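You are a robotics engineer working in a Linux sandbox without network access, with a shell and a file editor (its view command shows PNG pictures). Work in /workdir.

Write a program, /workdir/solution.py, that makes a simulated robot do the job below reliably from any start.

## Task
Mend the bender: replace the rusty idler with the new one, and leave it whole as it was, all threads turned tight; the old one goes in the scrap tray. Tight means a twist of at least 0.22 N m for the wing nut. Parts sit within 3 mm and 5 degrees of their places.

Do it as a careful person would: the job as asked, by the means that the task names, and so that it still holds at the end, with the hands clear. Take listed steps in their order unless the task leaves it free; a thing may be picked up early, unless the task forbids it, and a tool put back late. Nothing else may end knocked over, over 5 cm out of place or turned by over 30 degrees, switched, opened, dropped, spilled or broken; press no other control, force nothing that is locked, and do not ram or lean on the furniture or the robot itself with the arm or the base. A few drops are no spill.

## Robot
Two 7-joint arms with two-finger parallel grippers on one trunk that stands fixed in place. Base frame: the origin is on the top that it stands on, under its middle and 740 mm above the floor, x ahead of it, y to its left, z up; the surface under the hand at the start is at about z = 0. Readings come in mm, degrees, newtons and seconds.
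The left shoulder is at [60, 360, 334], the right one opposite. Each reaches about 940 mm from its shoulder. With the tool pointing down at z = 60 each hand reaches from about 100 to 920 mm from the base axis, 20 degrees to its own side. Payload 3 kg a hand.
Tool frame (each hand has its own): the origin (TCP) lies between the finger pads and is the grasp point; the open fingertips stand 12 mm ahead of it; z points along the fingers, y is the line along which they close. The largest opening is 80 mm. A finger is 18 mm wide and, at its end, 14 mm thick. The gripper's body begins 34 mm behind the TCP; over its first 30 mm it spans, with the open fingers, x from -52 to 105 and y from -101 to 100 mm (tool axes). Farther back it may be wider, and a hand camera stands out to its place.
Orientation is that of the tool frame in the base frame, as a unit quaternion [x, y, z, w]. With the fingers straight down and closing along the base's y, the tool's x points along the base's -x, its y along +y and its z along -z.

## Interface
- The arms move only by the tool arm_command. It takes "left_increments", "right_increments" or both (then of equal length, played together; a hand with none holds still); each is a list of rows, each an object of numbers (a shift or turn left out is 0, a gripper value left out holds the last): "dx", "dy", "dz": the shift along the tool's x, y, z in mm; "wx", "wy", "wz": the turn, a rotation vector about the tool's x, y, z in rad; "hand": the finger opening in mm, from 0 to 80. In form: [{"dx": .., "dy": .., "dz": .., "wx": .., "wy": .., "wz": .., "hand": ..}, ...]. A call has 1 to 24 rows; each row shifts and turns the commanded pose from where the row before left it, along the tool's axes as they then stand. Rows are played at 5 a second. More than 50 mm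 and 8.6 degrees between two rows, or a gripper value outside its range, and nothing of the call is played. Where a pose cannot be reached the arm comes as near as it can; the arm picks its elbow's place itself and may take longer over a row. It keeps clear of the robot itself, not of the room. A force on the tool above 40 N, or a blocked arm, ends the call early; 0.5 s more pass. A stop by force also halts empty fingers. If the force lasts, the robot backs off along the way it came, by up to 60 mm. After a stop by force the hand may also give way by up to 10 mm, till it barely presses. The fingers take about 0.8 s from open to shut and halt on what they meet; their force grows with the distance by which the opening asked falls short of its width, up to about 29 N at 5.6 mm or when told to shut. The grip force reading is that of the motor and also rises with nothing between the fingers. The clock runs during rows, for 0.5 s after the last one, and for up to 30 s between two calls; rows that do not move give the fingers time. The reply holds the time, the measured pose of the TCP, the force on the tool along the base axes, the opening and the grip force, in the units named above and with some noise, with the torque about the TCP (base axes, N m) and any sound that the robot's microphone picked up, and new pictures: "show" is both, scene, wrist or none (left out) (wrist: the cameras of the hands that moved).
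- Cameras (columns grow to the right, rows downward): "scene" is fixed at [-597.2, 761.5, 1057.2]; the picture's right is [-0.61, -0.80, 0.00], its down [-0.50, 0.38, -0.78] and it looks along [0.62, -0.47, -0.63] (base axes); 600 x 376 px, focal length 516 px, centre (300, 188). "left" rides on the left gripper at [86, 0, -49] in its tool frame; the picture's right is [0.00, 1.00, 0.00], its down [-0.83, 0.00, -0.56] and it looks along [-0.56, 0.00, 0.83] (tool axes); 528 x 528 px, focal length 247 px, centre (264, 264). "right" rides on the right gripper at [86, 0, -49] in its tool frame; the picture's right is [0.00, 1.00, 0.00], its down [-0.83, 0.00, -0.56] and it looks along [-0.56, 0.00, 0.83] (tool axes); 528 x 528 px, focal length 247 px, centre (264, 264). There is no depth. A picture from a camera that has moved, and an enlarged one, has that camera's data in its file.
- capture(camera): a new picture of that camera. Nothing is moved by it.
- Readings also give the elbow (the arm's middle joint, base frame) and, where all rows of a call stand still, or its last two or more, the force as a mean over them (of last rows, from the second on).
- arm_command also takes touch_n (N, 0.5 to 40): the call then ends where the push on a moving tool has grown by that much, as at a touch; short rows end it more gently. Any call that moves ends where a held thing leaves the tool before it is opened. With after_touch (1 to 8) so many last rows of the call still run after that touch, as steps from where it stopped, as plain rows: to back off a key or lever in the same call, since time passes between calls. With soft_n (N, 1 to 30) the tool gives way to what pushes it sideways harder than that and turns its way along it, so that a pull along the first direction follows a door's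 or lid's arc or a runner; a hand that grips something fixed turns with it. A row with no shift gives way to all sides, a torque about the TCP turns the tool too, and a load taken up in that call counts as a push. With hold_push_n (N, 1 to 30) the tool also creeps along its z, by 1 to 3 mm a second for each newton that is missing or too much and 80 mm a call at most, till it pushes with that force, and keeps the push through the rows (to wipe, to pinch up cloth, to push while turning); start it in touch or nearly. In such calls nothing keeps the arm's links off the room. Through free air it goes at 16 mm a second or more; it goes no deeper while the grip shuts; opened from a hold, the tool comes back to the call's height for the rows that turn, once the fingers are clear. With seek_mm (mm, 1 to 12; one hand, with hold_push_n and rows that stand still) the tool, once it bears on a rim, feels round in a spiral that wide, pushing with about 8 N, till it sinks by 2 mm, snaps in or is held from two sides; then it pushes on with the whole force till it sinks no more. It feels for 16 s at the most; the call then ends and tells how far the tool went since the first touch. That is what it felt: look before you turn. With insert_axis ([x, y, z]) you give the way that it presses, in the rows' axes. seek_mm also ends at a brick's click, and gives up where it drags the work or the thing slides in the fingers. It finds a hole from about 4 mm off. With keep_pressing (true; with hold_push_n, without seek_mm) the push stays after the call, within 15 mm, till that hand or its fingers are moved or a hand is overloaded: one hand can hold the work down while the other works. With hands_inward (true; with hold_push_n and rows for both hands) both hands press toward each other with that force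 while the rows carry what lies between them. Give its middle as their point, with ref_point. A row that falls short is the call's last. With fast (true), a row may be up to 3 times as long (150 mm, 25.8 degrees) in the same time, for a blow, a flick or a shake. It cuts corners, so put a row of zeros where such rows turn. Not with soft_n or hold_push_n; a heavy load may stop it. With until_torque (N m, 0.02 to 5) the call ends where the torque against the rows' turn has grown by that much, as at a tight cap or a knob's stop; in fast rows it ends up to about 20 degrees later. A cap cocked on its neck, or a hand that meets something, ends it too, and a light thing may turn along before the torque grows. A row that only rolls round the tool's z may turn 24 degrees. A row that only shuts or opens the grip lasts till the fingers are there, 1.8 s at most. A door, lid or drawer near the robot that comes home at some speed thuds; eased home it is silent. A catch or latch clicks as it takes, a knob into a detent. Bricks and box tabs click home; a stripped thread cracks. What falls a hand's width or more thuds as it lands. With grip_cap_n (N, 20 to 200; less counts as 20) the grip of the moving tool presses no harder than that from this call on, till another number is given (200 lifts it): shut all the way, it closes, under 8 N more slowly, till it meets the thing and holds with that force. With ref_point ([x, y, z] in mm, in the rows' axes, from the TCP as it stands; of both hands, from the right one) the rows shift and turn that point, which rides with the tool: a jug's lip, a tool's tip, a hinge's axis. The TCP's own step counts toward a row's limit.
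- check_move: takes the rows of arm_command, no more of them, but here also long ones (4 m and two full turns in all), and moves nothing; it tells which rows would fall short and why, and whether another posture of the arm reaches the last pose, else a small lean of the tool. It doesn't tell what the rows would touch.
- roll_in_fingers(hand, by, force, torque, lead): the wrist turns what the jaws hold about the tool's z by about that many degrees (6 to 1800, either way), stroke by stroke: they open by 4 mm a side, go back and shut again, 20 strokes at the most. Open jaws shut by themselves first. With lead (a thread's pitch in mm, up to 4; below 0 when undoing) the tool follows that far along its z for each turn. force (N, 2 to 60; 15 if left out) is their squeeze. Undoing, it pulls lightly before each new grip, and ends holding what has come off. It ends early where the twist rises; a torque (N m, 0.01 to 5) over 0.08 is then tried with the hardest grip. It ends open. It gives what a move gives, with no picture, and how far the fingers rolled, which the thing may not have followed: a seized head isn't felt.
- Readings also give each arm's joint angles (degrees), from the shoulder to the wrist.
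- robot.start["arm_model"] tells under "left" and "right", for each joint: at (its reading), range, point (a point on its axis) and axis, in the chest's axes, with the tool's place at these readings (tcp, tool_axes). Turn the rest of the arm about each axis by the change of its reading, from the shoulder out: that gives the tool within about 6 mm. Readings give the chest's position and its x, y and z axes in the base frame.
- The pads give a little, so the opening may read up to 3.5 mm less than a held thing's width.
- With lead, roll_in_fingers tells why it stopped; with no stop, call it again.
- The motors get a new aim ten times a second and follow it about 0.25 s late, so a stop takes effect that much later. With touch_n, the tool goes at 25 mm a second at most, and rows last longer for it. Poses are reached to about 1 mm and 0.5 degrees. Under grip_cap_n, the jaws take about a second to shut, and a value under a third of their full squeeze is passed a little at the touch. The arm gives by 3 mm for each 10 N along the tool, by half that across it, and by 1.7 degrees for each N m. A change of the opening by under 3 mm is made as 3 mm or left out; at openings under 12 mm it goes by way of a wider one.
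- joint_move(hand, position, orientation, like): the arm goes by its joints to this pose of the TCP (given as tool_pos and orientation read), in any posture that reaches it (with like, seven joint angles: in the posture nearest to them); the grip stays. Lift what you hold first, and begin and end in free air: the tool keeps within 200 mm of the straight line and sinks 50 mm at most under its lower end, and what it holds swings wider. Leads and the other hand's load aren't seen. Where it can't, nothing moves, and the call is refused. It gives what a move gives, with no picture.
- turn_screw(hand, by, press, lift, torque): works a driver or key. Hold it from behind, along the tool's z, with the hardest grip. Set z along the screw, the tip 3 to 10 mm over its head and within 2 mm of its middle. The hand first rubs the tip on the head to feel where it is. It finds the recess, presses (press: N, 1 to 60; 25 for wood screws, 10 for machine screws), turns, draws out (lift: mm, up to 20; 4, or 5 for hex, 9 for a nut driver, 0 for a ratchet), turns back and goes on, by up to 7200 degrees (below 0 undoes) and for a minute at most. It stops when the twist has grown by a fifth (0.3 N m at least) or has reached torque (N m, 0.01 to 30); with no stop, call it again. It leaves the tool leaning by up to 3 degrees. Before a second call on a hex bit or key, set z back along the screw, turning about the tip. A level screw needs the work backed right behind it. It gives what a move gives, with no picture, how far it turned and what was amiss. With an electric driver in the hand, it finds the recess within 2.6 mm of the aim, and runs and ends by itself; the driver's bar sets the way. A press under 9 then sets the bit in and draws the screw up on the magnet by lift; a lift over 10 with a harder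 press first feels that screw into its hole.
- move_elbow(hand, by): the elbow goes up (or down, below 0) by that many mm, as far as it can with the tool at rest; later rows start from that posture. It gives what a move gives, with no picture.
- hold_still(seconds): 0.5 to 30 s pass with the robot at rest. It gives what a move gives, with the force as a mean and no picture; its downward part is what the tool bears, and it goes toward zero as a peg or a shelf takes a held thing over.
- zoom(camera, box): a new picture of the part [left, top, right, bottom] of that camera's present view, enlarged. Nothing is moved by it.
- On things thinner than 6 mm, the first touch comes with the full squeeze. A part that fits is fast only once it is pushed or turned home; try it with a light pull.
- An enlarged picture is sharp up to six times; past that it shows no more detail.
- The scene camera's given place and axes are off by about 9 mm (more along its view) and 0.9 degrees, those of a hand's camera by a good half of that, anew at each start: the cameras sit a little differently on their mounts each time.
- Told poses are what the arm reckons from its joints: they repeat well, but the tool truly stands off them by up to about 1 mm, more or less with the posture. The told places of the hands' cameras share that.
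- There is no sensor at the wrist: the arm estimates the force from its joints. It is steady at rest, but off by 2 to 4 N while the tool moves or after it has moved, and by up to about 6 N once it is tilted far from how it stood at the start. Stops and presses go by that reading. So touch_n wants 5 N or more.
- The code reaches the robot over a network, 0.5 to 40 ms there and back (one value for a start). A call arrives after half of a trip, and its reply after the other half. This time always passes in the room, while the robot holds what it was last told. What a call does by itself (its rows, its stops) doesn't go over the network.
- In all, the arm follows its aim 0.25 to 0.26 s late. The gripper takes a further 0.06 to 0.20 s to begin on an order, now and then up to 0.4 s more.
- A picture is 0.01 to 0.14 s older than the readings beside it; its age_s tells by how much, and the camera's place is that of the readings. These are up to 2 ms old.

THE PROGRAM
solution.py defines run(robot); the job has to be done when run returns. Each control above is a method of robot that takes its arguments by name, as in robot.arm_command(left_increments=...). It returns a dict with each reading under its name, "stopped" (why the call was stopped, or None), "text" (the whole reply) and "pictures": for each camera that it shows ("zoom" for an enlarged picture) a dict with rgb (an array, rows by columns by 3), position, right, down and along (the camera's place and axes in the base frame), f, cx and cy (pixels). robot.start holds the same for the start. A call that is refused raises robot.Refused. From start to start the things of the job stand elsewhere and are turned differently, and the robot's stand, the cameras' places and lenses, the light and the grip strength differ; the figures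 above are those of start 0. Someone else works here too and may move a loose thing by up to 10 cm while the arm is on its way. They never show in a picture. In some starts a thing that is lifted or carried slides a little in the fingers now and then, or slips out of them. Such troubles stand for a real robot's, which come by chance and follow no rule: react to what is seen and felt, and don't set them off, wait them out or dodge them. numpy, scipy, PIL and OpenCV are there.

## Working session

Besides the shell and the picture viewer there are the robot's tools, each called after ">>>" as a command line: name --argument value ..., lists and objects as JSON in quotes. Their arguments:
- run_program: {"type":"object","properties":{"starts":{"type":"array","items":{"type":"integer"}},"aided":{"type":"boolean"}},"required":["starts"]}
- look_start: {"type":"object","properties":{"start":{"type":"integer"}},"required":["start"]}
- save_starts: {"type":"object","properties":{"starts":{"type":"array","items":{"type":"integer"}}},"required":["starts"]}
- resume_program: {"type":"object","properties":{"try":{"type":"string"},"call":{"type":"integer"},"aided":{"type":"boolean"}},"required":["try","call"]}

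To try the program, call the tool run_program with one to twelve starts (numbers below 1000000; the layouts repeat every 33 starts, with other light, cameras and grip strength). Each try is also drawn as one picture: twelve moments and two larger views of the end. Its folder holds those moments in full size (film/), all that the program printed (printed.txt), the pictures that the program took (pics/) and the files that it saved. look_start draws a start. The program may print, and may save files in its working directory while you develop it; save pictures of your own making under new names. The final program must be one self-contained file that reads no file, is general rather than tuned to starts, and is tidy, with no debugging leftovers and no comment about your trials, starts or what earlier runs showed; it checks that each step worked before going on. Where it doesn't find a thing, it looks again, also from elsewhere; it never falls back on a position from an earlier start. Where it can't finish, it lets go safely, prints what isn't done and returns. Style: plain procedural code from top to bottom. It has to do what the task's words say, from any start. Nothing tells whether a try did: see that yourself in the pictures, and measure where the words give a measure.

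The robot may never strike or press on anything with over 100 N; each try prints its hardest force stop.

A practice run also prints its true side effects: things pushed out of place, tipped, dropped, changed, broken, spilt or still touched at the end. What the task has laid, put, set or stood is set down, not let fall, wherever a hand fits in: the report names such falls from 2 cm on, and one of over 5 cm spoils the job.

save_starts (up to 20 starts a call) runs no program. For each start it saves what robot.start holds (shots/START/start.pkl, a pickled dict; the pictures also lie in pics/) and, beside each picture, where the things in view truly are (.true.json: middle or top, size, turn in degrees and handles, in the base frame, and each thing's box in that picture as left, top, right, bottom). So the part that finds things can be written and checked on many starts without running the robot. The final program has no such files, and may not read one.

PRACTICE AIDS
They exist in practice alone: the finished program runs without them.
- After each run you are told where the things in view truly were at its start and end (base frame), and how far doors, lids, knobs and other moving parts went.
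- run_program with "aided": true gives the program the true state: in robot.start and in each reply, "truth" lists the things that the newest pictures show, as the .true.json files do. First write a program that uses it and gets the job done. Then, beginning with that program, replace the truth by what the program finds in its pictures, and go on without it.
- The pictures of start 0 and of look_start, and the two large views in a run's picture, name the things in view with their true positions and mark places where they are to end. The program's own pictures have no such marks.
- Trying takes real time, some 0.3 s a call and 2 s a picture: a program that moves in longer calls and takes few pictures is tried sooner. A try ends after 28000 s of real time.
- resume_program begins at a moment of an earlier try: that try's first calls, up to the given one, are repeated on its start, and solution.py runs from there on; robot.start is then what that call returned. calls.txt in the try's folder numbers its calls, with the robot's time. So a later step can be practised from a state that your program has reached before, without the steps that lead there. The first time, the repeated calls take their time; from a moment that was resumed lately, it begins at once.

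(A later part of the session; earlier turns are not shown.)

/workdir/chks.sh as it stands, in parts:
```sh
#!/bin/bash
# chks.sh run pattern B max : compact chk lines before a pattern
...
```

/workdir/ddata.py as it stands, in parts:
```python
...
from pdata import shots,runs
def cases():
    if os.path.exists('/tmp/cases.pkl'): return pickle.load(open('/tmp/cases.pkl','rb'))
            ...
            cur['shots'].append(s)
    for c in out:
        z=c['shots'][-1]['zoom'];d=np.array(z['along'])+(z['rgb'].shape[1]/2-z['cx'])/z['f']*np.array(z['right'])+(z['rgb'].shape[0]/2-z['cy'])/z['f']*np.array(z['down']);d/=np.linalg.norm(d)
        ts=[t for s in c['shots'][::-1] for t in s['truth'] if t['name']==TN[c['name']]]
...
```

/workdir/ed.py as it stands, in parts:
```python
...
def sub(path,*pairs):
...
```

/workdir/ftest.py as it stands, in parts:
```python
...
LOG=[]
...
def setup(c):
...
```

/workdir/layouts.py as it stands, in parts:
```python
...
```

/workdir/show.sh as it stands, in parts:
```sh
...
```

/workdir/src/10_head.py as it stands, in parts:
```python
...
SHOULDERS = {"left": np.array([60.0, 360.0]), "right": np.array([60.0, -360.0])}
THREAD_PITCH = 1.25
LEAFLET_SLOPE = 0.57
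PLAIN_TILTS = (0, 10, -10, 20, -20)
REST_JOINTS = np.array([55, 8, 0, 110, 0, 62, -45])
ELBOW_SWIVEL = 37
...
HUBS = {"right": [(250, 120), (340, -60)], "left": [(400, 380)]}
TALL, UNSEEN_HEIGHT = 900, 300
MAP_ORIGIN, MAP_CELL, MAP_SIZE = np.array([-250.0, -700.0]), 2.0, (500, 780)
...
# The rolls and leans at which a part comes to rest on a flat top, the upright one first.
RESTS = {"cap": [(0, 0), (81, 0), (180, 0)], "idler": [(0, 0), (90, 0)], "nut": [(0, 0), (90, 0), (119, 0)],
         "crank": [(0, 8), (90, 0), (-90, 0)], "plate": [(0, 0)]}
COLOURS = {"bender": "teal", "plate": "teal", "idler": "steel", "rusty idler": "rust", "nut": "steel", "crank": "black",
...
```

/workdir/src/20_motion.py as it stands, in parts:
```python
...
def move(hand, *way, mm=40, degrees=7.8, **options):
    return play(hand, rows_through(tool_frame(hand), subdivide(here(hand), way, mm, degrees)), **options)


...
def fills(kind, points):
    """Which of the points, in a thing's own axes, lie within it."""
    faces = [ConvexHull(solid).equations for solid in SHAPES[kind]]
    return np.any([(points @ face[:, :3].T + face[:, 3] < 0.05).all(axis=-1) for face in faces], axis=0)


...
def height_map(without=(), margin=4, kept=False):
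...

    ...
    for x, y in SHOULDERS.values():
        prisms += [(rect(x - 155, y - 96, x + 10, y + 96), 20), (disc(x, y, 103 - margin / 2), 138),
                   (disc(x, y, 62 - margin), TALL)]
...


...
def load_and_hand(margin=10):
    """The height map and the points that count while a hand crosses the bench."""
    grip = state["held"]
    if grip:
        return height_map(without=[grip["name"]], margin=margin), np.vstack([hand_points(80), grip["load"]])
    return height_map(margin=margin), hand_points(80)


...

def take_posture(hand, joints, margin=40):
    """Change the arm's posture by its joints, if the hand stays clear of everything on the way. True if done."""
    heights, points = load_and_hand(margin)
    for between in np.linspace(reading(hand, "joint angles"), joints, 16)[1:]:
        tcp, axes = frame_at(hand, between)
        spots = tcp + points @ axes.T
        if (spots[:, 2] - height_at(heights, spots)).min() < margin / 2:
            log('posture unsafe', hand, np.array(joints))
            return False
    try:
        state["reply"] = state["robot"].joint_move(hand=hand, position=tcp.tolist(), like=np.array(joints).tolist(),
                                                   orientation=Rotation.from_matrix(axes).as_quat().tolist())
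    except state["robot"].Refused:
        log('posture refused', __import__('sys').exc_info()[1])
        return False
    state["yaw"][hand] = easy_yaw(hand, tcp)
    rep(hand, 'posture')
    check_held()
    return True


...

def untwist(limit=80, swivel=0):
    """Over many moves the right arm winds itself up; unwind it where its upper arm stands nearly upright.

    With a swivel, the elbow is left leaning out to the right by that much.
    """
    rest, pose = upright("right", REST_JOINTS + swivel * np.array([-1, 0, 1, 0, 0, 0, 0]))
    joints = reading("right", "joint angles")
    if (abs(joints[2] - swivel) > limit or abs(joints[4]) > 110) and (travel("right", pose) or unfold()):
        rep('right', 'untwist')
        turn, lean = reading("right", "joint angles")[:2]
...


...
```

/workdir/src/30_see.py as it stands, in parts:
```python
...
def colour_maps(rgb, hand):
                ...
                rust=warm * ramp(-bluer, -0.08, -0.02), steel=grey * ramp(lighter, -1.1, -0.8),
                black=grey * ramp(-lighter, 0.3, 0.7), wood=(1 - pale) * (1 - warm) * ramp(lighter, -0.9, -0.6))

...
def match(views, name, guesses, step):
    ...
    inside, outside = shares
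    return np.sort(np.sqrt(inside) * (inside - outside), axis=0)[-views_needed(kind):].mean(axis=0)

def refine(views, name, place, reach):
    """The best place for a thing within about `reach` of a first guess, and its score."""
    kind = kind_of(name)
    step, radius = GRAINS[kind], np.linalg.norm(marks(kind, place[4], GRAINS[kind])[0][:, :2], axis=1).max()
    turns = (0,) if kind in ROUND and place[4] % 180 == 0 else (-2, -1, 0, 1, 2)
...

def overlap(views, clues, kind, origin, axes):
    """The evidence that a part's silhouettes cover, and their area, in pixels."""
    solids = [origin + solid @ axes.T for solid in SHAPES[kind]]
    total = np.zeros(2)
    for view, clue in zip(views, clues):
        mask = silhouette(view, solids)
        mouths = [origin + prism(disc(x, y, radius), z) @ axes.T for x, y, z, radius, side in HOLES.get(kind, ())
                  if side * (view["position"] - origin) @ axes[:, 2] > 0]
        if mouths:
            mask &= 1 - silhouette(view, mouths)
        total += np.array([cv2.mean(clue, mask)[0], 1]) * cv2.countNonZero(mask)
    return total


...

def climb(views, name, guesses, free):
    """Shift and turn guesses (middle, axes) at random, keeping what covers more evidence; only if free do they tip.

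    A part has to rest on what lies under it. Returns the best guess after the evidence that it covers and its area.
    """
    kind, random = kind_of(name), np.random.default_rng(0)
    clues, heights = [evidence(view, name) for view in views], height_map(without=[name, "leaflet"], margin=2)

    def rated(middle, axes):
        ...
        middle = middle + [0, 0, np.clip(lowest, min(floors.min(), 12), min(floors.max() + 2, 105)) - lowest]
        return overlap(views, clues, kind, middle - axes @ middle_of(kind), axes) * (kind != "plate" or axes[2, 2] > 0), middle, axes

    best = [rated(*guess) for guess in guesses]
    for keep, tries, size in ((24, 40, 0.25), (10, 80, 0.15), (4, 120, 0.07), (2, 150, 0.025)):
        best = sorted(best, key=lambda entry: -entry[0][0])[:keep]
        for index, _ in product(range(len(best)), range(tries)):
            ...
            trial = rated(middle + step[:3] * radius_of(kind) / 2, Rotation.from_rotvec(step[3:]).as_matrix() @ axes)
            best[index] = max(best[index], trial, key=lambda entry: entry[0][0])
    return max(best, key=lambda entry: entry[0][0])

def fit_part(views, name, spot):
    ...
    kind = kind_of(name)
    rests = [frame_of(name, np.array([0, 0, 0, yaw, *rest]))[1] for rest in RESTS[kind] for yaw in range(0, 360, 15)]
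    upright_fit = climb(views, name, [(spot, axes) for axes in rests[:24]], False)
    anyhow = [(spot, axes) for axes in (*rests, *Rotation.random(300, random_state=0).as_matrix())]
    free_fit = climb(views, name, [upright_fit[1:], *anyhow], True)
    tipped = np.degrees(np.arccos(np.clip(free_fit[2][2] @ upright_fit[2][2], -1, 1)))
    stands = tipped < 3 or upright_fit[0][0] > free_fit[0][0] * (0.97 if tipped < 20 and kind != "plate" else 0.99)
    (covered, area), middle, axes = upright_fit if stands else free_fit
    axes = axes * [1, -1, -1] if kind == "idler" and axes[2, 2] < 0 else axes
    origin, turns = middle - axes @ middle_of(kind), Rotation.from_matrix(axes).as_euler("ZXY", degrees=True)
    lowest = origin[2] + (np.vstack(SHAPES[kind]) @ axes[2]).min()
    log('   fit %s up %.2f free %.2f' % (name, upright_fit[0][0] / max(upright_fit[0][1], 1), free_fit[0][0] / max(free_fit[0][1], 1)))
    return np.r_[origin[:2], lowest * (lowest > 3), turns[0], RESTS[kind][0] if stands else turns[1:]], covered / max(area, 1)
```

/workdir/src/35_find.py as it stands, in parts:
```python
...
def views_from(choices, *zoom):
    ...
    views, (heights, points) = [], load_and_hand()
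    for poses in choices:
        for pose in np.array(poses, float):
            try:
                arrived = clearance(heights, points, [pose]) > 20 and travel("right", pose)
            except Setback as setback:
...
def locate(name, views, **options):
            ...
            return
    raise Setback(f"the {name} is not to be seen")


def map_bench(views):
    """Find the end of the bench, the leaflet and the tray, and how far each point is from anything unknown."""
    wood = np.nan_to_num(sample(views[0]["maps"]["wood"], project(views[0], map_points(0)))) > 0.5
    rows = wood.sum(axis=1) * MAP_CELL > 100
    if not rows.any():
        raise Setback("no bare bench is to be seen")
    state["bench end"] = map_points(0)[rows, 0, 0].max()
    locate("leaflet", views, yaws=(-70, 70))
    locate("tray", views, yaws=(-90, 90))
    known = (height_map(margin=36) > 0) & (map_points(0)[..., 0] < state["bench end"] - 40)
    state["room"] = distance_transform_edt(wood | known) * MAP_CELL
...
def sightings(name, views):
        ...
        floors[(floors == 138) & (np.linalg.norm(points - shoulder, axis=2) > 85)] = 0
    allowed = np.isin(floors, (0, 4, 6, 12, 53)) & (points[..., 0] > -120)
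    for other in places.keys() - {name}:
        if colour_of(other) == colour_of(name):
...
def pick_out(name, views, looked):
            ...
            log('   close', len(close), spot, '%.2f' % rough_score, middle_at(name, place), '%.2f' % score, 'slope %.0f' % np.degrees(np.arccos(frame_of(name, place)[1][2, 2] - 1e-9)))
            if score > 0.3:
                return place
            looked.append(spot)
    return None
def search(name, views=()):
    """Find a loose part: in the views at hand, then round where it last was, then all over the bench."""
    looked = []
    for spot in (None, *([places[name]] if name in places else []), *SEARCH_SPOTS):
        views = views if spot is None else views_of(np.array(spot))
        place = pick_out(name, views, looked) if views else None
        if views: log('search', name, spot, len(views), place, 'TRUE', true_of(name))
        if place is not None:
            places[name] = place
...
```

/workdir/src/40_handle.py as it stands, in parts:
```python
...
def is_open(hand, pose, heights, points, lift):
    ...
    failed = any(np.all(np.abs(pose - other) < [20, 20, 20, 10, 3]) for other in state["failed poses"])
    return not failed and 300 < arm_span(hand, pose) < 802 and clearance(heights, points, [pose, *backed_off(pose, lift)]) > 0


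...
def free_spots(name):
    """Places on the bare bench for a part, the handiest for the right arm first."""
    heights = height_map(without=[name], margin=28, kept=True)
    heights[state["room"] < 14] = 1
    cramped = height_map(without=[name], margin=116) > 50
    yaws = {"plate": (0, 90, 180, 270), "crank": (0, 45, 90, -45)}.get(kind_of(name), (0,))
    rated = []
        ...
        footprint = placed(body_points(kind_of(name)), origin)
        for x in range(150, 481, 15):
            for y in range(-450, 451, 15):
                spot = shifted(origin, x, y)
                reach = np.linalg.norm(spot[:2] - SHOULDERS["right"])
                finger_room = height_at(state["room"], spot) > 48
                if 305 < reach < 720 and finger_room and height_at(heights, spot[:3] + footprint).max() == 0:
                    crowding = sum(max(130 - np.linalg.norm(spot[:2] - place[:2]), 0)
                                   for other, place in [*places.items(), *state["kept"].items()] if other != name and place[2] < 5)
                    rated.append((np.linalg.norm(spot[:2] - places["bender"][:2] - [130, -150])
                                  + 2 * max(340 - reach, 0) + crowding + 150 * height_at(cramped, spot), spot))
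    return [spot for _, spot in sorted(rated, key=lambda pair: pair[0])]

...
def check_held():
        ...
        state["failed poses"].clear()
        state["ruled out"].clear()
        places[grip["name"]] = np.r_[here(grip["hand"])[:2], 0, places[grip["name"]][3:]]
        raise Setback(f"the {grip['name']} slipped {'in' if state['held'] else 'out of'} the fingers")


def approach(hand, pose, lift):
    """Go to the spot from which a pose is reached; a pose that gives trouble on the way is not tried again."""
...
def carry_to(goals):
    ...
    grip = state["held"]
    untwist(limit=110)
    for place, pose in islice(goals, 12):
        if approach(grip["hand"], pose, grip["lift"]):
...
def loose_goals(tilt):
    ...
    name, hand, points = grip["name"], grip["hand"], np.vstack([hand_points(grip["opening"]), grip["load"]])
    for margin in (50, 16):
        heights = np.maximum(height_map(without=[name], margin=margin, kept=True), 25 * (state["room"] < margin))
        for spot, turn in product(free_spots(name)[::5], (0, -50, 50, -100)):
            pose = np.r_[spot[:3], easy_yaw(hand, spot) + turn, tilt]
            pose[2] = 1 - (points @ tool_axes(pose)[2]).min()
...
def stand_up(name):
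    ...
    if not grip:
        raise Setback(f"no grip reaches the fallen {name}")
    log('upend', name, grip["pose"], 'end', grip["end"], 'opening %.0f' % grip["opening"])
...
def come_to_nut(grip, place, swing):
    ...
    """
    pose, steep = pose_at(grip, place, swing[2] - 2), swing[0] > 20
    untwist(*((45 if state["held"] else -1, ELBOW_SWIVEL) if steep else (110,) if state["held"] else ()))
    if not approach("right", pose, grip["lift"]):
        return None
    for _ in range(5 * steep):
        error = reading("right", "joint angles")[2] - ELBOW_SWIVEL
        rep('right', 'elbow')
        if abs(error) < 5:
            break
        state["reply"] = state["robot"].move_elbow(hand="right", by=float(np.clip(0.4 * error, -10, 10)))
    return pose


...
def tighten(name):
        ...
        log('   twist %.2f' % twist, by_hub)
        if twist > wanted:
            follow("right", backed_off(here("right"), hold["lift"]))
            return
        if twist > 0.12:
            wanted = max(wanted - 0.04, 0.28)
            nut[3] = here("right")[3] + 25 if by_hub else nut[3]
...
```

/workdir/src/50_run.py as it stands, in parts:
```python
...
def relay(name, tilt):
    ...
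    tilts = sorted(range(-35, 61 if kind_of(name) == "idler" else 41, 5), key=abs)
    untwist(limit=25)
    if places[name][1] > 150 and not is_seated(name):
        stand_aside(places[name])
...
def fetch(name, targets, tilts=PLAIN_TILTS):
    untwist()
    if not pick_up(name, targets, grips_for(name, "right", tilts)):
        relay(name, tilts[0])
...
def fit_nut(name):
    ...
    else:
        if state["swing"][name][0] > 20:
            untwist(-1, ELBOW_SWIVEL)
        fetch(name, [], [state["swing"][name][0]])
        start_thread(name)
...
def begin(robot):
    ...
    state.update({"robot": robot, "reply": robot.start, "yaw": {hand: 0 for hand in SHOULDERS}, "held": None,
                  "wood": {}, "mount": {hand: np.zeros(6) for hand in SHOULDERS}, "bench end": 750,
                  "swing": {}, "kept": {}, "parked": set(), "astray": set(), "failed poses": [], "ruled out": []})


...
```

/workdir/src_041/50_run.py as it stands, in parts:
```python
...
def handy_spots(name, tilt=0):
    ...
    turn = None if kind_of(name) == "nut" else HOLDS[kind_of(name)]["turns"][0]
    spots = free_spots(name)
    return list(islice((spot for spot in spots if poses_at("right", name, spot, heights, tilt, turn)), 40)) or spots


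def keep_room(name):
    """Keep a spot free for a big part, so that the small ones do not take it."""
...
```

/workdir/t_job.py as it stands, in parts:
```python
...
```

View /tmp/m.png

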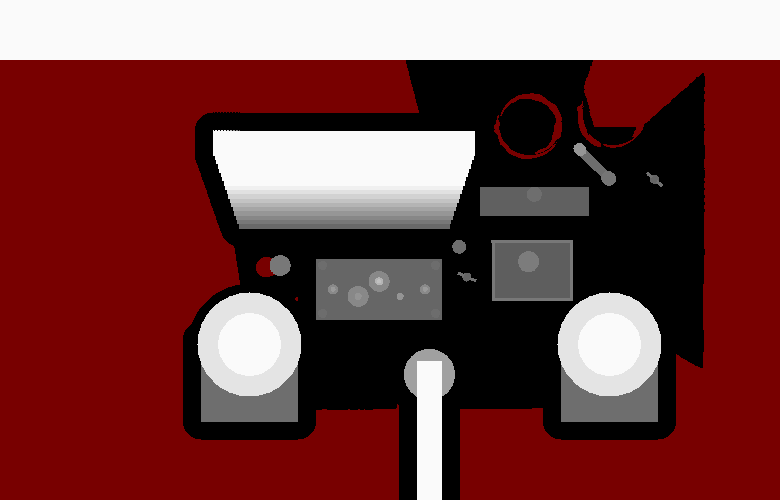

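```bash
cd /workdir && cp -r src src_044
python3 - <<'E'
from ed import sub
sub('src/20_motion.py',
('''    faces = [ConvexHull(solid).equations for solid in SHAPES[kind]]
    return np.any([(points @ face[:, :3].T + face[:, 3] < 0.05).all(axis=-1) for face in faces], axis=0)
''','''    hulls = [np.unique(ConvexHull(solid).equations.round(5), axis=0) for solid in SHAPES[kind]]
    return np.any([np.all([points @ face[:3] + face[3] < 0.05 for face in hull], axis=0) for hull in hulls], axis=0)
'''),
('''    return play(hand, rows_through(tool_frame(hand), subdivide(here(hand), way, mm, degrees)), **options)
''','''    """Go through the poses, after levelling a hand that hangs askew."""
    (tcp, axes), start = tool_frame(hand), here(hand)
    askew = Rotation.from_matrix(axes.T @ tool_axes(start)).as_rotvec()
    count = int(np.linalg.norm(askew) / 0.05)
    rows = [dict(zip(("wx", "wy", "wz"), (askew / max(count, 1)).tolist()))] * count
    rows += rows_through((tcp, tool_axes(start) if count else axes), subdivide(start, way, mm, degrees))
    return play(hand, rows, **options)
'''),
('''    """The height map and the points that count while a hand crosses the bench."""
    grip = state["held"]
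    if grip:
        return height_map(without=[grip["name"]], margin=margin), np.vstack([hand_points(80), grip["load"]])
    return height_map(margin=margin), hand_points(80)
''','''    """The height map, with the low things that are not known by name, and the points that count in crossing it."""
    grip, clutter = state["held"], CLUTTER_HEIGHT * (state["room"] < margin + 6)
    heights = np.maximum(height_map(without=[grip["name"]] if grip else [], margin=margin), clutter)
    return heights, np.vstack([hand_points(80), *([grip["load"]] if grip else [])])
'''),
('''def take_posture(hand, joints, margin=40):
    """Change the arm's posture by its joints, if the hand stays clear of everything on the way. True if done."""
    heights, points = load_and_hand(margin)
    for between in np.linspace(reading(hand, "joint angles"), joints, 16)[1:]:
        tcp, axes = frame_at(hand, between)
        spots = tcp + points @ axes.T
        if (spots[:, 2] - height_at(heights, spots)).min() < margin / 2:
            log('posture unsafe', hand, np.array(joints))
            return False
    try:
        state["reply"] = state["robot"].joint_move(hand=hand, position=tcp.tolist(), like=np.array(joints).tolist(),
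                                                   orientation=Rotation.from_matrix(axes).as_quat().tolist())
    except state["robot"].Refused:
        log('posture refused', __import__('sys').exc_info()[1])
        return False
    state["yaw"][hand] = easy_yaw(hand, tcp)
    rep(hand, 'posture')
    check_held()
    return True
''','''def move_joints(hand, frame, joints):
    """Go by the joints to a tool frame, in the posture nearest to these angles. True unless it is refused."""
    try:
        state["reply"] = state["robot"].joint_move(hand=hand, position=frame[0].tolist(), like=np.array(joints).tolist(),
                                                   orientation=Rotation.from_matrix(frame[1]).as_quat().tolist())
    except state["robot"].Refused:
        log('posture refused', np.array(joints), __import__('sys').exc_info()[1])
        return False
    check_held()
    return True


def take_posture(hand, joints, margin=24):
    """Change the arm's posture, at one go or else in stages, if the hand stays clear on the way. True if done."""
    (heights, points), stages = load_and_hand(margin), np.linspace(reading(hand, "joint angles"), joints, 16)[1:]
    for tcp, axes in (frame_at(hand, stage) for stage in stages):
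        spots = tcp + points @ axes.T
        if (spots[:, 2] - height_at(heights, spots)).min() < margin / 2:
            log('posture unsafe', hand, np.array(joints))
            return False
    done = move_joints(hand, frame_at(hand, joints), joints)
    for stage in () if done else stages[2::3]:
        stage[1] = np.copysign(max(abs(stage[1]), 7), stage[1])
        done = move_joints(hand, frame_at(hand, stage), stage)
    state["yaw"][hand] = easy_yaw(hand, reading(hand, "tool_pos"))
    rep(hand, 'posture')
    return done


def swing_elbow(swivel):
    """Swing the right elbow, step by step with the hand at rest, until the third joint is near this angle."""
    frame = tool_frame("right")
    for _ in range(12):
        joints = reading("right", "joint angles")
        nudged = np.array([np.r_[tcp, 200 * axes.ravel()] for tcp, axes in
                           (frame_at("right", angles) for angles in (joints, *(joints + 0.01 * np.eye(7))))])
        slack, error = np.linalg.svd((nudged[1:] - nudged[0]).T)[2][-1], swivel - joints[2]
        if abs(error) < 6 or abs(slack[2]) < 0.15:
            return
        step = slack * np.clip(error / slack[2], -22, 22)
        if not move_joints("right", frame, joints + step) or abs(swivel - reading("right", "joint angles")[2]) > abs(error) - 1:
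            return
        rep('right', ' swing')
'''),
('''def untwist(limit=80, swivel=0):
    """Over many moves the right arm winds itself up; unwind it where its upper arm stands nearly upright.

    With a swivel, the elbow is left leaning out to the right by that much.
    """
    rest, pose = upright("right", REST_JOINTS + swivel * np.array([-1, 0, 1, 0, 0, 0, 0]))
    joints = reading("right", "joint angles")
    if (abs(joints[2] - swivel) > limit or abs(joints[4]) > 110) and (travel("right", pose) or unfold()):
''','''def untwist():
    """Over many moves the right arm winds itself up: raise its elbow again, or else unwind it at its rest."""
    if abs(reading("right", "joint angles")[2]) > (45 if state["held"] else 20):
        swing_elbow(0)
    (rest, pose), joints = upright("right", REST_JOINTS), reading("right", "joint angles")
    if (abs(joints[2]) > 85 or abs(joints[4]) > 110) and (travel("right", pose) or unfold()):
'''),
)
sub('src/10_head.py',("TALL, UNSEEN_HEIGHT = 900, 300","TALL, UNSEEN_HEIGHT, CLUTTER_HEIGHT = 900, 300, 22"),
("REST_JOINTS = np.array([55, 8, 0, 110, 0, 62, -45])","REST_JOINTS = np.array([50, 8, 0, 104, 0, 68, -45])"))
sub('src/40_handle.py',
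("    untwist(limit=110)\n","    untwist()\n"),
('''    pose, steep = pose_at(grip, place, swing[2] - 2), swing[0] > 20
    untwist(*((45 if state["held"] else -1, ELBOW_SWIVEL) if steep else (110,) if state["held"] else ()))
    if not approach("right", pose, grip["lift"]):
        return None
    for _ in range(5 * steep):
        error = reading("right", "joint angles")[2] - ELBOW_SWIVEL
        rep('right', 'elbow')
        if abs(error) < 5:
            break
        state["reply"] = state["robot"].move_elbow(hand="right", by=float(np.clip(0.4 * error, -10, 10)))
    return pose
''','''    pose = pose_at(grip, place, swing[2] - 2)
    untwist()
    if not approach("right", pose, grip["lift"]):
        return None
    if swing[0] > 20:
        swing_elbow(ELBOW_SWIVEL)
    return pose
'''),
('''    return not failed and 300 < arm_span(hand, pose) < 802 and clearance(heights, points, [pose, *backed_off(pose, lift)]) > 0
''','''    way = [pose, *backed_off(pose, lift)]
    return not failed and all(300 < arm_span(hand, stop) < 802 for stop in way) and clearance(heights, points, way) > 0
'''),
('''        if twist > wanted:
            follow("right", backed_off(here("right"), hold["lift"]))
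''','''        if twist > wanted:
            if swing[0] > 20:
                move("right", np.r_[here("right")[:3] + [0, 0, 2], swing[2], swing[0]], degrees=7)
            follow("right", backed_off(here("right"), hold["lift"]))
'''),
)
sub('src/50_run.py',("    untwist(limit=25)\n","    untwist()\n"),
('''        if state["swing"][name][0] > 20:
            untwist(-1, ELBOW_SWIVEL)
''',''),
('''"bench end": 750,
''','''"bench end": 750,
                  "room": np.full(MAP_SIZE, np.inf),
'''))
sub('src/35_find.py',('''    for poses in choices:
        for pose in np.array(poses, float):
''','''    for poses in choices:
        untwist()
        for pose in np.array(poses, float):
'''))
E
./res.sh t_job.py - && python3 - <<'E'
exec(open('/workdir/layouts.py').read())
layout(0);print(upright('right',REST_JOINTS))
import tracemalloc;tracemalloc.start()
for k in SHAPES:
    for st in (1,3):
        tracemalloc.reset_peak();marks(k,0,st*GRAINS[k]);print(k,tracemalloc.get_traced_memory()[1]>>20,end='; ')
E
```

```text
([50.0, 8.0, 0.0, 104.0, -0.005889739893785166, 68.00830320161279, -45.0], array([446. , 100. , 354.2,  95. ,   0. ]))
bender 52; bender 8; idler 4; idler 0; plate 15; plate 2; nut 3; nut 1; crank 32; crank 6; cap 2; cap 0; tray 6; tray 1; leaflet 0; leaflet 0; 
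```

```bash
cd /workdir && python3 - <<'E'
from ed import sub
sub('src/10_head.py',("[50, 8, 0, 104, 0, 68, -45]","[50, 8, 0, 108, 0, 64, -45]"))
sub('src/30_see.py',
('''                black=grey * ramp(-lighter, 0.3, 0.7), wood=''','''                black=np.maximum(grey * ramp(-lighter, 0.3, 0.7), (1 - teal) * (1 - warm) * ramp(-lighter, 0.9, 1.2)),
                wood='''),
('''def overlap(views, clues, kind, origin, axes):
    """The evidence that a part's silhouettes cover, and their area, in pixels."""
    solids = [origin + solid @ axes.T for solid in SHAPES[kind]]
    total = np.zeros(2)
    for view, clue in zip(views, clues):
        mask = silhouette(view, solids)
        mouths = [origin + prism(disc(x, y, radius), z) @ axes.T for x, y, z, radius, side in HOLES.get(kind, ())
                  if side * (view["position"] - origin) @ axes[:, 2] > 0]
        if mouths:
            mask &= 1 - silhouette(view, mouths)
        total += np.array([cv2.mean(clue, mask)[0], 1]) * cv2.countNonZero(mask)
    return total
''','''def masks_of(views, name, middle, axes):
    """Where a part with its middle and axes shows its colour in each shrunk view; a steel idler does so only on top."""
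    kind, masks = kind_of(name), []
    origin = middle - axes @ middle_of(kind)
    solids = [origin + solid @ axes.T for solid in SHAPES[kind]]
    if kind == "idler" and colour_of(name) == "steel":
        solids = [solid[solid[:, 2] > middle[2] - 8] for solid in solids]
    for view in views:
        mouths = [origin + prism(disc(x, y, radius), z) @ axes.T for x, y, z, radius, side in HOLES.get(kind, ())
                  if side * (view["position"] - origin) @ axes[:, 2] > 0]
        masks.append(silhouette(view, solids) & 1 - silhouette(view, mouths) if mouths else silhouette(view, solids))
    return masks
'''),
('''def climb(views, name, guesses, free):''','''def climb(views, clues, name, guesses, free):'''),
('''    A part has to rest on what lies under it. Returns the best guess after the evidence that it covers and its area.
    """
    kind, random = kind_of(name), np.random.default_rng(0)
    clues, heights = [evidence(view, name) for view in views], height_map(without=[name, "leaflet"], margin=2)
''','''    A part has to rest on what lies under it. Returns the best guess after the evidence that it covers.
    """
    kind, random = kind_of(name), np.random.default_rng(0)
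    heights = height_map(without=[name, "leaflet"], margin=2)
'''),
('''        return overlap(views, clues, kind, middle - axes @ middle_of(kind), axes) * (kind != "plate" or axes[2, 2] > 0), middle, axes
''','''        covered = sum(cv2.mean(clue, mask)[0] * cv2.countNonZero(mask) for clue, mask in zip(clues, masks_of(views, name, middle, axes)))
        return covered * (kind != "plate" or axes[2, 2] > 0), middle, axes
'''),
("key=lambda entry: -entry[0][0])","key=lambda entry: -entry[0])"),
("trial, key=lambda entry: entry[0][0])","trial, key=lambda entry: entry[0])"),
("max(best, key=lambda entry: entry[0][0])","max(best, key=lambda entry: entry[0])"),
('''    kind = kind_of(name)
    rests = [frame_of''','''    kind, clues = kind_of(name), [evidence(view, name) for view in views]
    rests = [frame_of'''),
("upright_fit = climb(views, name,","upright_fit = climb(views, clues, name,"),
("free_fit = climb(views, name,","free_fit = climb(views, clues, name,"),
("upright_fit[0][0] > free_fit[0][0] *","upright_fit[0] > free_fit[0] *"),
("    (covered, area), middle, axes = upright_fit if stands else free_fit\n",'''    _, middle, axes = upright_fit if stands else free_fit
    masks = masks_of(views, name, middle, axes)
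    rims = [cv2.dilate(mask, np.ones((25, 25))) - cv2.dilate(mask, np.ones((9, 9))) for mask in masks]
    inside, outside = (np.mean([cv2.mean(np.uint8(clue > 0), mask)[0] for clue, mask in zip(clues, areas)]) for areas in (masks, rims))
'''),
("upright_fit[0][0] / max(upright_fit[0][1], 1), free_fit[0][0] / max(free_fit[0][1], 1)))","upright_fit[0] / max(free_fit[0], 1), inside - outside))"),
("'   fit %s up %.2f free %.2f'","'   fit %s up/free %.2f sc %.2f'"),
("covered / max(area, 1)","inside - outside"),
)
sub('ddata.py',("    for c in out:\n        z=",'''    for run,t,n,name in EXTRA:
        S=shots(run);out.append(dict(run=run,name=name,shots=[s for s in S if s['time']>=t and 'zoom' in s][:n],first=S[0]))
    for c in out:
        z='''),("def cases():","EXTRA=[('044_start200',590,3,'new idler'),('044_start198',1722,3,'crank'),('044_start198',1935,2,'crank'),('044_start209',1000,3,'far nut'),('044_start209',1275,3,'far nut'),('044_start209',1000,6,'far nut')][:5]\ndef cases():"))
E
rm -f /tmp/cases.pkl; python3 zs.py 044_start209:1000:3 044_start209:1275:3; time python3 ftest.py all
```

```text
044_start209 [1026, 1030, 1034]
044_start209 [1275, 1285, 1289]
10 134 crank       z 12 tilt  88/ 87 err [ 0 -1  8] sc 0.72 /free 0.43 sc 0.72 1s BAD
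11 134 cap         z 24 tilt 180/  0 err [  0   0 -14] sc 0.89 /free 1.00 sc 0.89 2s BAD
18 136 crank       z 14 tilt  90/104 err [ 1  2 -1] sc 0.23 /free 0.75 sc 0.23 1s BAD
31 153 cap         z 26 tilt  81/ 92 err [ 0 -1 -1] sc 0.86 /free 0.93 sc 0.86 2s BAD
47 156 crank       z 13 tilt 105/ 90 err [ 1 -1 -1] sc 0.77 /free 0.45 sc 0.77 1s BAD
69 163 plate       z 18 tilt  14/  0 err [-3  1 -8] sc 0.82 /free 0.99 sc 0.82 4s BAD
72 198 crank       z 30 tilt   9/  8 err [  8 -12   0] sc 0.00 /free 0.00 sc 0.00 1s BAD
74 209 far nut     z 12 tilt   0/  0 err [3 0 0] sc 0.00 /free 0.00 sc 0.00 2s BAD
bad 8 of 75 scores of good [0.5  0.54 0.62 0.67 0.67 0.72 0.73 0.75]
real	1m50.927s
user	3m20.357s
sys	0m1.559s
```

```bash
cd /workdir && python3 - <<'E'
from ftest import *
for i,spot in((72,(272,-581,30)),(74,(55,276,7)),(70,(220,375,15)),(71,(318,49,30)),(73,(299,-76,11))):
    c=C[i];z,w=setup(c);p,s=fit_part(z,c['name'],np.array(spot,float));print(i,p.round(0),round(s,2),LOG[-1])
E
```

```text
72 [ 230. -581.    0.   -0.    0.    8.] 0.0    fit crank up/free 0.00 sc 0.00
74 [ 56. 252.  70.  17. -49.  -7.] 0.13    fit far nut up/free 0.77 sc 0.13
70 [220. 375.   0. 156.   0.   0.] 0.94    fit new idler up/free 1.00 sc 0.94
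71 [280.  60.   0. -15.   0.   8.] 0.72    fit crank up/free 0.99 sc 0.72
73 [299. -76.   0. -84.   0.   0.] 0.62    fit far nut up/free 0.99 sc 0.62
```

View /tmp/m.png

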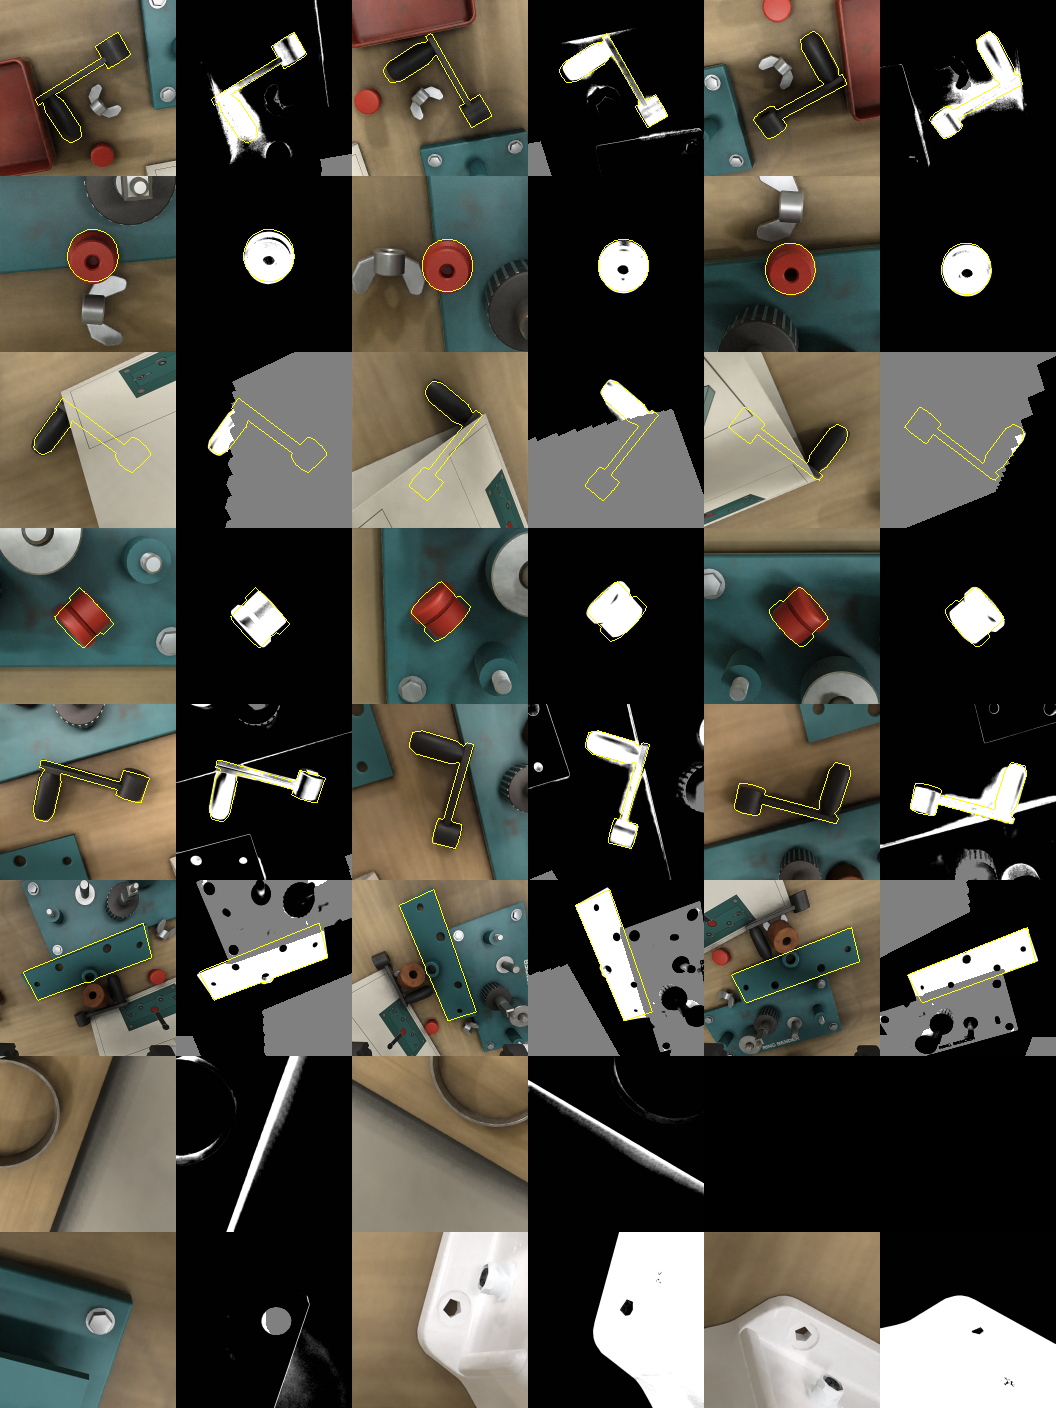

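```bash
cd /workdir && python3 - <<'E'
from ed import sub
sub('src/30_see.py',
('''                black=np.maximum(grey * ramp(-lighter, 0.3, 0.7), (1 - teal) * (1 - warm) * ramp(-lighter, 0.9, 1.2)),
                wood=''','''                black=grey * ramp(-lighter, 0.3, 0.7), wood='''),
('''    rests = [frame_of(name, np.array([0, 0, 0, yaw, *rest]))[1] for rest in RESTS[kind] for yaw in range(0, 360, 15)]
    upright_fit = climb(views, clues, name, [(spot, axes) for axes in rests[:24]], False)
    anyhow = [(spot, axes) for axes in (*rests, *Rotation.random(300, random_state=0).as_matrix())]
    free_fit = climb(views, clues, name, [upright_fit[1:], *anyhow], True)
''','''    rests = [[(spot, frame_of(name, np.array([0, 0, 0, yaw, *rest]))[1]) for yaw in range(0, 360, 15)] for rest in RESTS[kind]]
    upright_fit, *fallen_fits = (climb(views, clues, name, guesses, False) for guesses in rests)
    anyhow = climb(views, clues, name, [(spot, axes) for axes in Rotation.random(300, random_state=0).as_matrix()], True)
    free_fit = climb(views, clues, name, [fitted[1:] for fitted in (upright_fit, *fallen_fits, anyhow)], True)
'''),
)
sub('src/35_find.py',
('''    """Find the end of the bench, the leaflet and the tray, and how far each point is from anything unknown."""
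    wood = np.nan_to_num(sample(views[0]["maps"]["wood"], project(views[0], map_points(0)))) > 0.5
    rows = wood.sum(axis=1) * MAP_CELL > 100
    if not rows.any():
        raise Setback("no bare bench is to be seen")
    state["bench end"] = map_points(0)[rows, 0, 0].max()
''','''    """Find the ends of the bench, the leaflet and the tray, and how far each point is from anything unknown."""
    points, wood = map_points(0), np.zeros(MAP_SIZE, bool)
    for view in views:
        blind = cv2.morphologyEx(np.uint8(~wood), cv2.MORPH_OPEN, np.ones((25, 25))) > 0
        wood |= blind & (np.nan_to_num(sample(view["maps"]["wood"], project(view, points))) > 0.5)
    rows, columns = (wood.sum(axis=axis) * MAP_CELL > 100 for axis in (1, 0))
    if not (rows.any() and columns.any()):
        raise Setback("no bare bench is to be seen")
    state["bench end"], state["bench side"] = points[rows, 0, 0].max(), points[0, columns, 1].min()
'''),
('''(map_points(0)[..., 0] < state["bench end"] - 40)''','''(points[..., 0] < state["bench end"] - 40)'''),
('''    allowed = np.isin(floors, (0, 4, 6, 12, 53)) & (points[..., 0] > -120)
''','''    allowed = np.isin(floors, (0, 4, 6, 12, 53)) & (points[..., 0] > -120) & (points[..., 1] > state["bench side"] + 15)
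'''),
('''            if score > 0.3:
                return place
            looked.append(spot)''','''            if score > 0.33:
                return place
            looked.append(spot)'''),
('''    """Find a loose part: in the views at hand, then round where it last was, then all over the bench."""
    looked = []
''','''    """Find a loose part: in the views at hand, then round where it last was, then all over the bench.

    A spot at which the part has been missed twice is passed over.
    """
    misses = [middle_at(name, place) for other, place in state["ruled out"] if other == name]
    looked = [spot for spot in misses if sum(np.linalg.norm(spot - other) < 12 for other in misses) > 1]
'''),
('''            return
    raise Setback(f"the {name} is not to be seen")


def look_again''','''            return
    state["ruled out"].clear()
    raise Setback(f"the {name} is not to be seen")


def look_again'''),
)
sub('src/40_handle.py',
('''    heights = height_map(without=[name], margin=28, kept=True)
    heights[state["room"] < 14] = 1
    cramped = height_map(without=[name], margin=116) > 50
''','''    taken, tight = (np.maximum(height_map(without=[name], margin=margin, kept=True), state["room"] < margin / 2) > 0
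                    for margin in (12, 28))
    cramped = height_map(without=[name], margin=116) > 50
'''),
('''        for x in range(150, 481, 15):
            for y in range(-450, 451, 15):
                spot = shifted(origin, x, y)
                reach = np.linalg.norm(spot[:2] - SHOULDERS["right"])
                finger_room = height_at(state["room"], spot) > 48
                if 305 < reach < 720 and finger_room and height_at(heights, spot[:3] + footprint).max() == 0:
                    crowding = sum(max(130 - np.linalg.norm(spot[:2] - place[:2]), 0)
                                   for other, place in [*places.items(), *state["kept"].items()] if other != name and place[2] < 5)
                    rated.append((np.linalg.norm(spot[:2] - places["bender"][:2] - [130, -150])
                                  + 2 * max(340 - reach, 0) + crowding + 150 * height_at(cramped, spot), spot))
''','''        for x, y in product(range(150, 511, 15), range(-510, 451, 15)):
            spot = shifted(origin, x, y)
            reach, finger_room = np.linalg.norm(spot[:2] - SHOULDERS["right"]), height_at(state["room"], spot)
            if 305 < reach < 760 and finger_room > 30 and not height_at(taken, spot[:3] + footprint).any():
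                crowding = sum(max(130 - np.linalg.norm(spot[:2] - place[:2]), 0)
                               for other, place in [*places.items(), *state["kept"].items()] if other != name and place[2] < 5)
                awkward = reach > 720 or finger_room < 48 or height_at(tight, spot[:3] + footprint).any()
                rated.append((np.linalg.norm(spot[:2] - places["bender"][:2] - [130, -150]) + 2 * max(340 - reach, 0)
                              + crowding + 150 * height_at(cramped, spot) + 1000 * awkward, spot))
'''),
('''    for margin in (50, 16):
        heights = np.maximum(height_map(without=[name], margin=margin, kept=True), 25 * (state["room"] < margin))
        for spot, turn in product(free_spots(name)[::5], (0, -50, 50, -100)):
''','''    spots = free_spots(name)
    for margin in (50, 16, 6):
        heights = np.maximum(height_map(without=[name], margin=margin, kept=True), CLUTTER_HEIGHT * (state["room"] < margin))
        for spot, turn in product(spots[::len(spots) // 60 + 1], (0, -50, 50, -100)):
'''),
('''        raise Setback(f"no grip reaches the fallen {name}")''','''        miss(name, f"no grip reaches the fallen {name}")'''),
)
E
./res.sh t_job.py - ; python3 - <<'E'
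exec(open('/workdir/st.py').read())
from pdata import shots
load('044_start200',6);S=shots('044_start200')
def mk(s):
    state['reply']={'right_tool_pos':s['tcp'],'right_orientation':s['quat'],'right_width':s['width']}
    p=dict(s['pic']);p.update({k:np.array(p[k]) for k in('position','right','down','along')});return view_of(p,'right')
map_bench([mk(S[0]),mk(S[1])]);print(state['bench end'],state['bench side'])
s=free_spots('new idler');print(len(s));draw(s)
E
python3 ftest.py all
```

```text
630.0 -550.0
103
11 134 cap         z 24 tilt 180/  0 err [  0   0 -14] sc 0.89 /free 1.00 sc 0.89 4s BAD
49 156 new idler   z 22 tilt 155/  0 err [ 4  0 -7] sc 0.89 /free 0.98 sc 0.89 4s BAD
65 163 crank       z 14 tilt 113/102 err [-2  0 -1] sc 0.79 /free 0.28 sc 0.79 3s BAD
72 198 crank       z 30 tilt   9/  8 err [  8 -12   0] sc 0.00 /free 0.00 sc 0.00 2s BAD
74 209 far nut     z 12 tilt   0/  0 err [3 0 0] sc 0.00 /free 0.00 sc 0.00 5s BAD
bad 5 of 75 scores of good [0.23 0.51 0.54 0.59 0.62 0.67 0.67 0.69]
multiprocessing/pool.py:48: UserWarning: Gimbal lock detected. Setting third angle to zero since it is not possible to uniquely determine all angles.
  return list(map(*args))
```

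```bash
cd /workdir && python3 - <<'E'
from ed import sub
sub('src/10_head.py',('''"idler": [(0, 0), (90, 0)], "nut": [(0, 0), (90, 0), (119, 0)],
         "crank": [(0, 8), (90, 0), (-90, 0)]''','''"idler": [(0, 0), (89, 0)], "nut": [(0, 0), (89, 0), (119, 0)],
         "crank": [(0, 8), (89, 0), (-89, 0)]'''))
E
./res.sh t_job.py -; ./show.sh 044_start214 "== done 5" 0 9 1; python3 - <<'E'
exec(open('/workdir/layouts.py').read())
for s in (15,9):
  layout(s);print(places['new idler'],places['leaflet'])
  H=height_map(without=['new idler'],margin=2)
  for hand in ('left','right'):
    for short in (0,7,10,13):
      out=[]
      for g in grips_for('new idler',hand,range(-40,66,5),[dict(opening=o,height=h,short=short,aside=0) for o in (48,) for h in (20,24,27)]):
        P=poses_at(g,places['new idler'],[H])
        if P: out.append((g['tilt'],g['height'],int(min(p[3] for p in P)),int(max(p[3] for p in P))))
      print(s,hand,short,out[:14])
E
```

```text
== done 5 put the rusty idler in the scrap tray cpu 0.4 t 740.0
untwist 745 [398.3 123.8 314. 100. 0. ] F 1.5 -0.1 -0.5 Tz -0.19 w 59.8 [-59, -22, 108, 110, 23, 65, -60] 
posture 746 [366.9 125.4 352.3 97.1 0. ] F 1.0 1.3 -0.3 Tz -0.27 w 59.8 [-58, -9, 113, 110, 8, 67, -46] 
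posture 750 [398.9 124.3 313.9 99.8 -0.1] F 2.6 -0.5 -1.0 Tz -0.21 w 59.8 [53, 8, 2, 110, 0, 62, -45] 
posture 753 [424.1 706.8 408.4 48.3 0. ] F 0.8 0.1 0.6 Tz 0.18 w 80.1 [-70, -12, 25, 118, 5, 73, 1] 
grip left [103.3 510.1 15. -91.1 -35. ] [60, 15, 0, 0]
look new idler [103.3 510.1 0. 0. 0. 0. ] [1. -10.2 0. 0. 0. 0. ] 0.75
took new idler 778 [103.3 510.2 14.9 -90.9 -34.7] F 2.8 -1.9 4.3 Tz -0.3 w 39.6 [38, -20, -132, 171, -29, 35, -153] 
 lifted 781 [103.5 509.8 30.3 -90.7 -34.6] F 5.0 -2.0 -1.0 Tz -0.44 w 39.6 [30, -15, -121, 173, -21, 37, -158] 
set new idler gap -0.2 799 [450.2 -30.3 14.8 -30. -34.7] F 2.2 -1.3 4.6 Tz 0.03 w 39.6 [-104, -44, 152, 138, -5, -30, 35] 
[166. 401.   0. -87.   0.   0.] [408.2 394.8   0.    9.6   0.    0. ]
15 left 0 []
15 left 7 []
15 left 10 [(50, 27, 46, 46)]
15 left 13 [(50, 27, 51, 51)]
15 right 0 []
15 right 7 []
15 right 10 []
15 right 13 []
[188. 414.   0.  78.   0.   0.] [403.7 226.3   0.   12.8   0.    0. ]
9 left 0 []
9 left 7 [(65, 27, 82, 82)]
9 left 10 [(60, 20, 82, 82), (60, 24, 82, 82), (60, 27, 82, 82), (65, 27, 82, 82)]
9 left 13 [(55, 20, 82, 82), (60, 20, 82, 82), (55, 24, 82, 82), (60, 24, 82, 82), (55, 27, 82, 82), (60, 27, 82, 82), (65, 27, 77, 82)]
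9 right 0 []
9 right 7 []
9 right 10 []
9 right 13 []
```

```bash
cd /workdir && python3 - <<'E'
from ed import sub
sub('src/20_motion.py',("disc(x, y, 103 - margin / 2)","disc(x, y, BASE_RADIUS - margin / 2)"))
sub('src/10_head.py',("THREAD_PITCH = 1.25\n","BASE_RADIUS = 103\nTHREAD_PITCH = 1.25\n"))
E
cat > t_x.py <<'E'
DROP=0;DROPS=()
def run0(robot):
    global BASE_RADIUS,log
    begin(Counted(robot));state['tag']='x';persist(survey);dump(0)
    name='new idler';stand_aside(places[name]);travel("right", np.array([330, -400, 330, 0, 0]));rep('left')
    BASE_RADIUS=88;H=height_map(without=[name],margin=2);BASE_RADIUS=103;H0=height_map(without=[name],margin=2)
    old=log;last=['']
    def log(*a): last[0]=' '.join(map(str,a))
    for short in (0,7,12):
        for height in (20,26):
            for tilt in range(40,66,5):
                g=grips_for(name,'left',[tilt],[dict(opening=50,height=height,short=short,aside=0)])[0]
                out=[]
                for pose in sorted(poses_at(g,places[name],[H]),key=lambda p:p[3]):
                    ok=in_reach('left',pose,g['lift']);m=re.search(r'\(row \d+: (.*)',last[0])
                    out.append('%.0f%s:%s'%(pose[3],'*' if clearance(H0,hand_points(50),[pose])>0 else '','OK' if ok else (m.group(1)[-34:] if m else '-')))
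                if out: old('P',short,height,tilt,out)
E
./res.sh t_x.py -
```

```text
(no output)
```

>>> run_program --starts '[15,9]' --aided true

```text
start 15: the program ran to its end; ended at 59 s after 141 calls; force stops 0; side effects: none; picture: runs/045_start15/film.png
truly, at the start (base frame, mm): idler middle [106.0, 192.0, 31.0], turned -90.0 degrees; idler middle [166.0, 401.0, 15.0], turned -87.0 degrees; top plate middle [122.0, 150.0, 57.0], turned -90.0 degrees; crank middle [175.0, 150.0, 100.0], turned 0.0 degrees; wing nut middle [120.0, 242.0, 65.0], turned -90.0 degrees; wing nut middle [120.0, 58.0, 65.0], turned -90.0 degrees; shaft cap middle [137.0, 150.0, 102.0], turned -90.0 degrees; rusty idler middle [106.0, 108.0, 31.0], turned -90.0 degrees; scrap tray top [160.0, -170.0, 4.0], turned -90.0 degrees; rolled hoop middle [460.0, -310.0, 10.0], turned -90.0 degrees; rolled hoop middle [440.0, -150.0, 10.0], turned -90.0 degrees; leaflet middle [408.0, 394.0, 133.0], turned -81.0 degrees; scrap tray middle [160.0, -170.0, 15.0], turned -90.0 degrees
truly, at the end (base frame, mm): idler middle [106.0, 192.0, 31.0], turned -90.0 degrees; idler middle [166.0, 401.0, 15.0], turned -87.0 degrees; top plate middle [122.0, 150.0, 57.0], turned -90.0 degrees; crank middle [175.0, 150.0, 100.0], turned 0.0 degrees; wing nut middle [120.0, 242.0, 65.0], turned -90.0 degrees; wing nut middle [120.0, 58.0, 65.0], turned -90.0 degrees; shaft cap middle [137.0, 150.0, 102.0], turned -90.0 degrees; rusty idler middle [106.0, 108.0, 31.0], turned -90.0 degrees; scrap tray top [160.0, -170.0, 4.0], turned -90.0 degrees; rolled hoop middle [460.0, -310.0, 10.0], turned -90.0 degrees; rolled hoop middle [440.0, -150.0, 10.0], turned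 -90.0 degrees; leaflet middle [408.0, 394.0, 133.0], turned -81.0 degrees; scrap tray middle [160.0, -170.0, 15.0], turned -90.0 degrees

start 9: the program ran to its end; ended at 67 s after 157 calls; force stops 0; side effects: none; picture: runs/045_start9/film.png
truly, at the start (base frame, mm): idler middle [106.0, 192.0, 31.0], turned -90.0 degrees; top plate middle [122.0, 150.0, 57.0], turned -90.0 degrees; crank middle [175.0, 150.0, 100.0], turned 0.0 degrees; wing nut middle [120.0, 242.0, 65.0], turned -90.0 degrees; wing nut middle [120.0, 58.0, 65.0], turned -90.0 degrees; shaft cap middle [137.0, 150.0, 102.0], turned -90.0 degrees; rusty idler middle [106.0, 108.0, 31.0], turned -90.0 degrees; scrap tray top [160.0, -170.0, 4.0], turned -90.0 degrees; rolled hoop middle [460.0, -310.0, 10.0], turned -90.0 degrees; rolled hoop middle [440.0, -150.0, 10.0], turned -90.0 degrees; leaflet middle [403.0, 225.0, 133.0], turned -77.0 degrees; scrap tray middle [160.0, -170.0, 15.0], turned -90.0 degrees
truly, at the end (base frame, mm): idler middle [106.0, 192.0, 31.0], turned -90.0 degrees; top plate middle [122.0, 150.0, 57.0], turned -90.0 degrees; crank middle [175.0, 150.0, 100.0], turned 0.0 degrees; wing nut middle [120.0, 242.0, 65.0], turned -90.0 degrees; wing nut middle [120.0, 58.0, 65.0], turned -90.0 degrees; shaft cap middle [137.0, 150.0, 102.0], turned -90.0 degrees; rusty idler middle [106.0, 108.0, 31.0], turned -90.0 degrees; scrap tray top [160.0, -170.0, 4.0], turned -90.0 degrees; rolled hoop middle [460.0, -310.0, 10.0], turned -90.0 degrees; rolled hoop middle [440.0, -150.0, 10.0], turned -90.0 degrees; scrap tray middle [160.0, -170.0, 15.0], turned -90.0 degrees
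```

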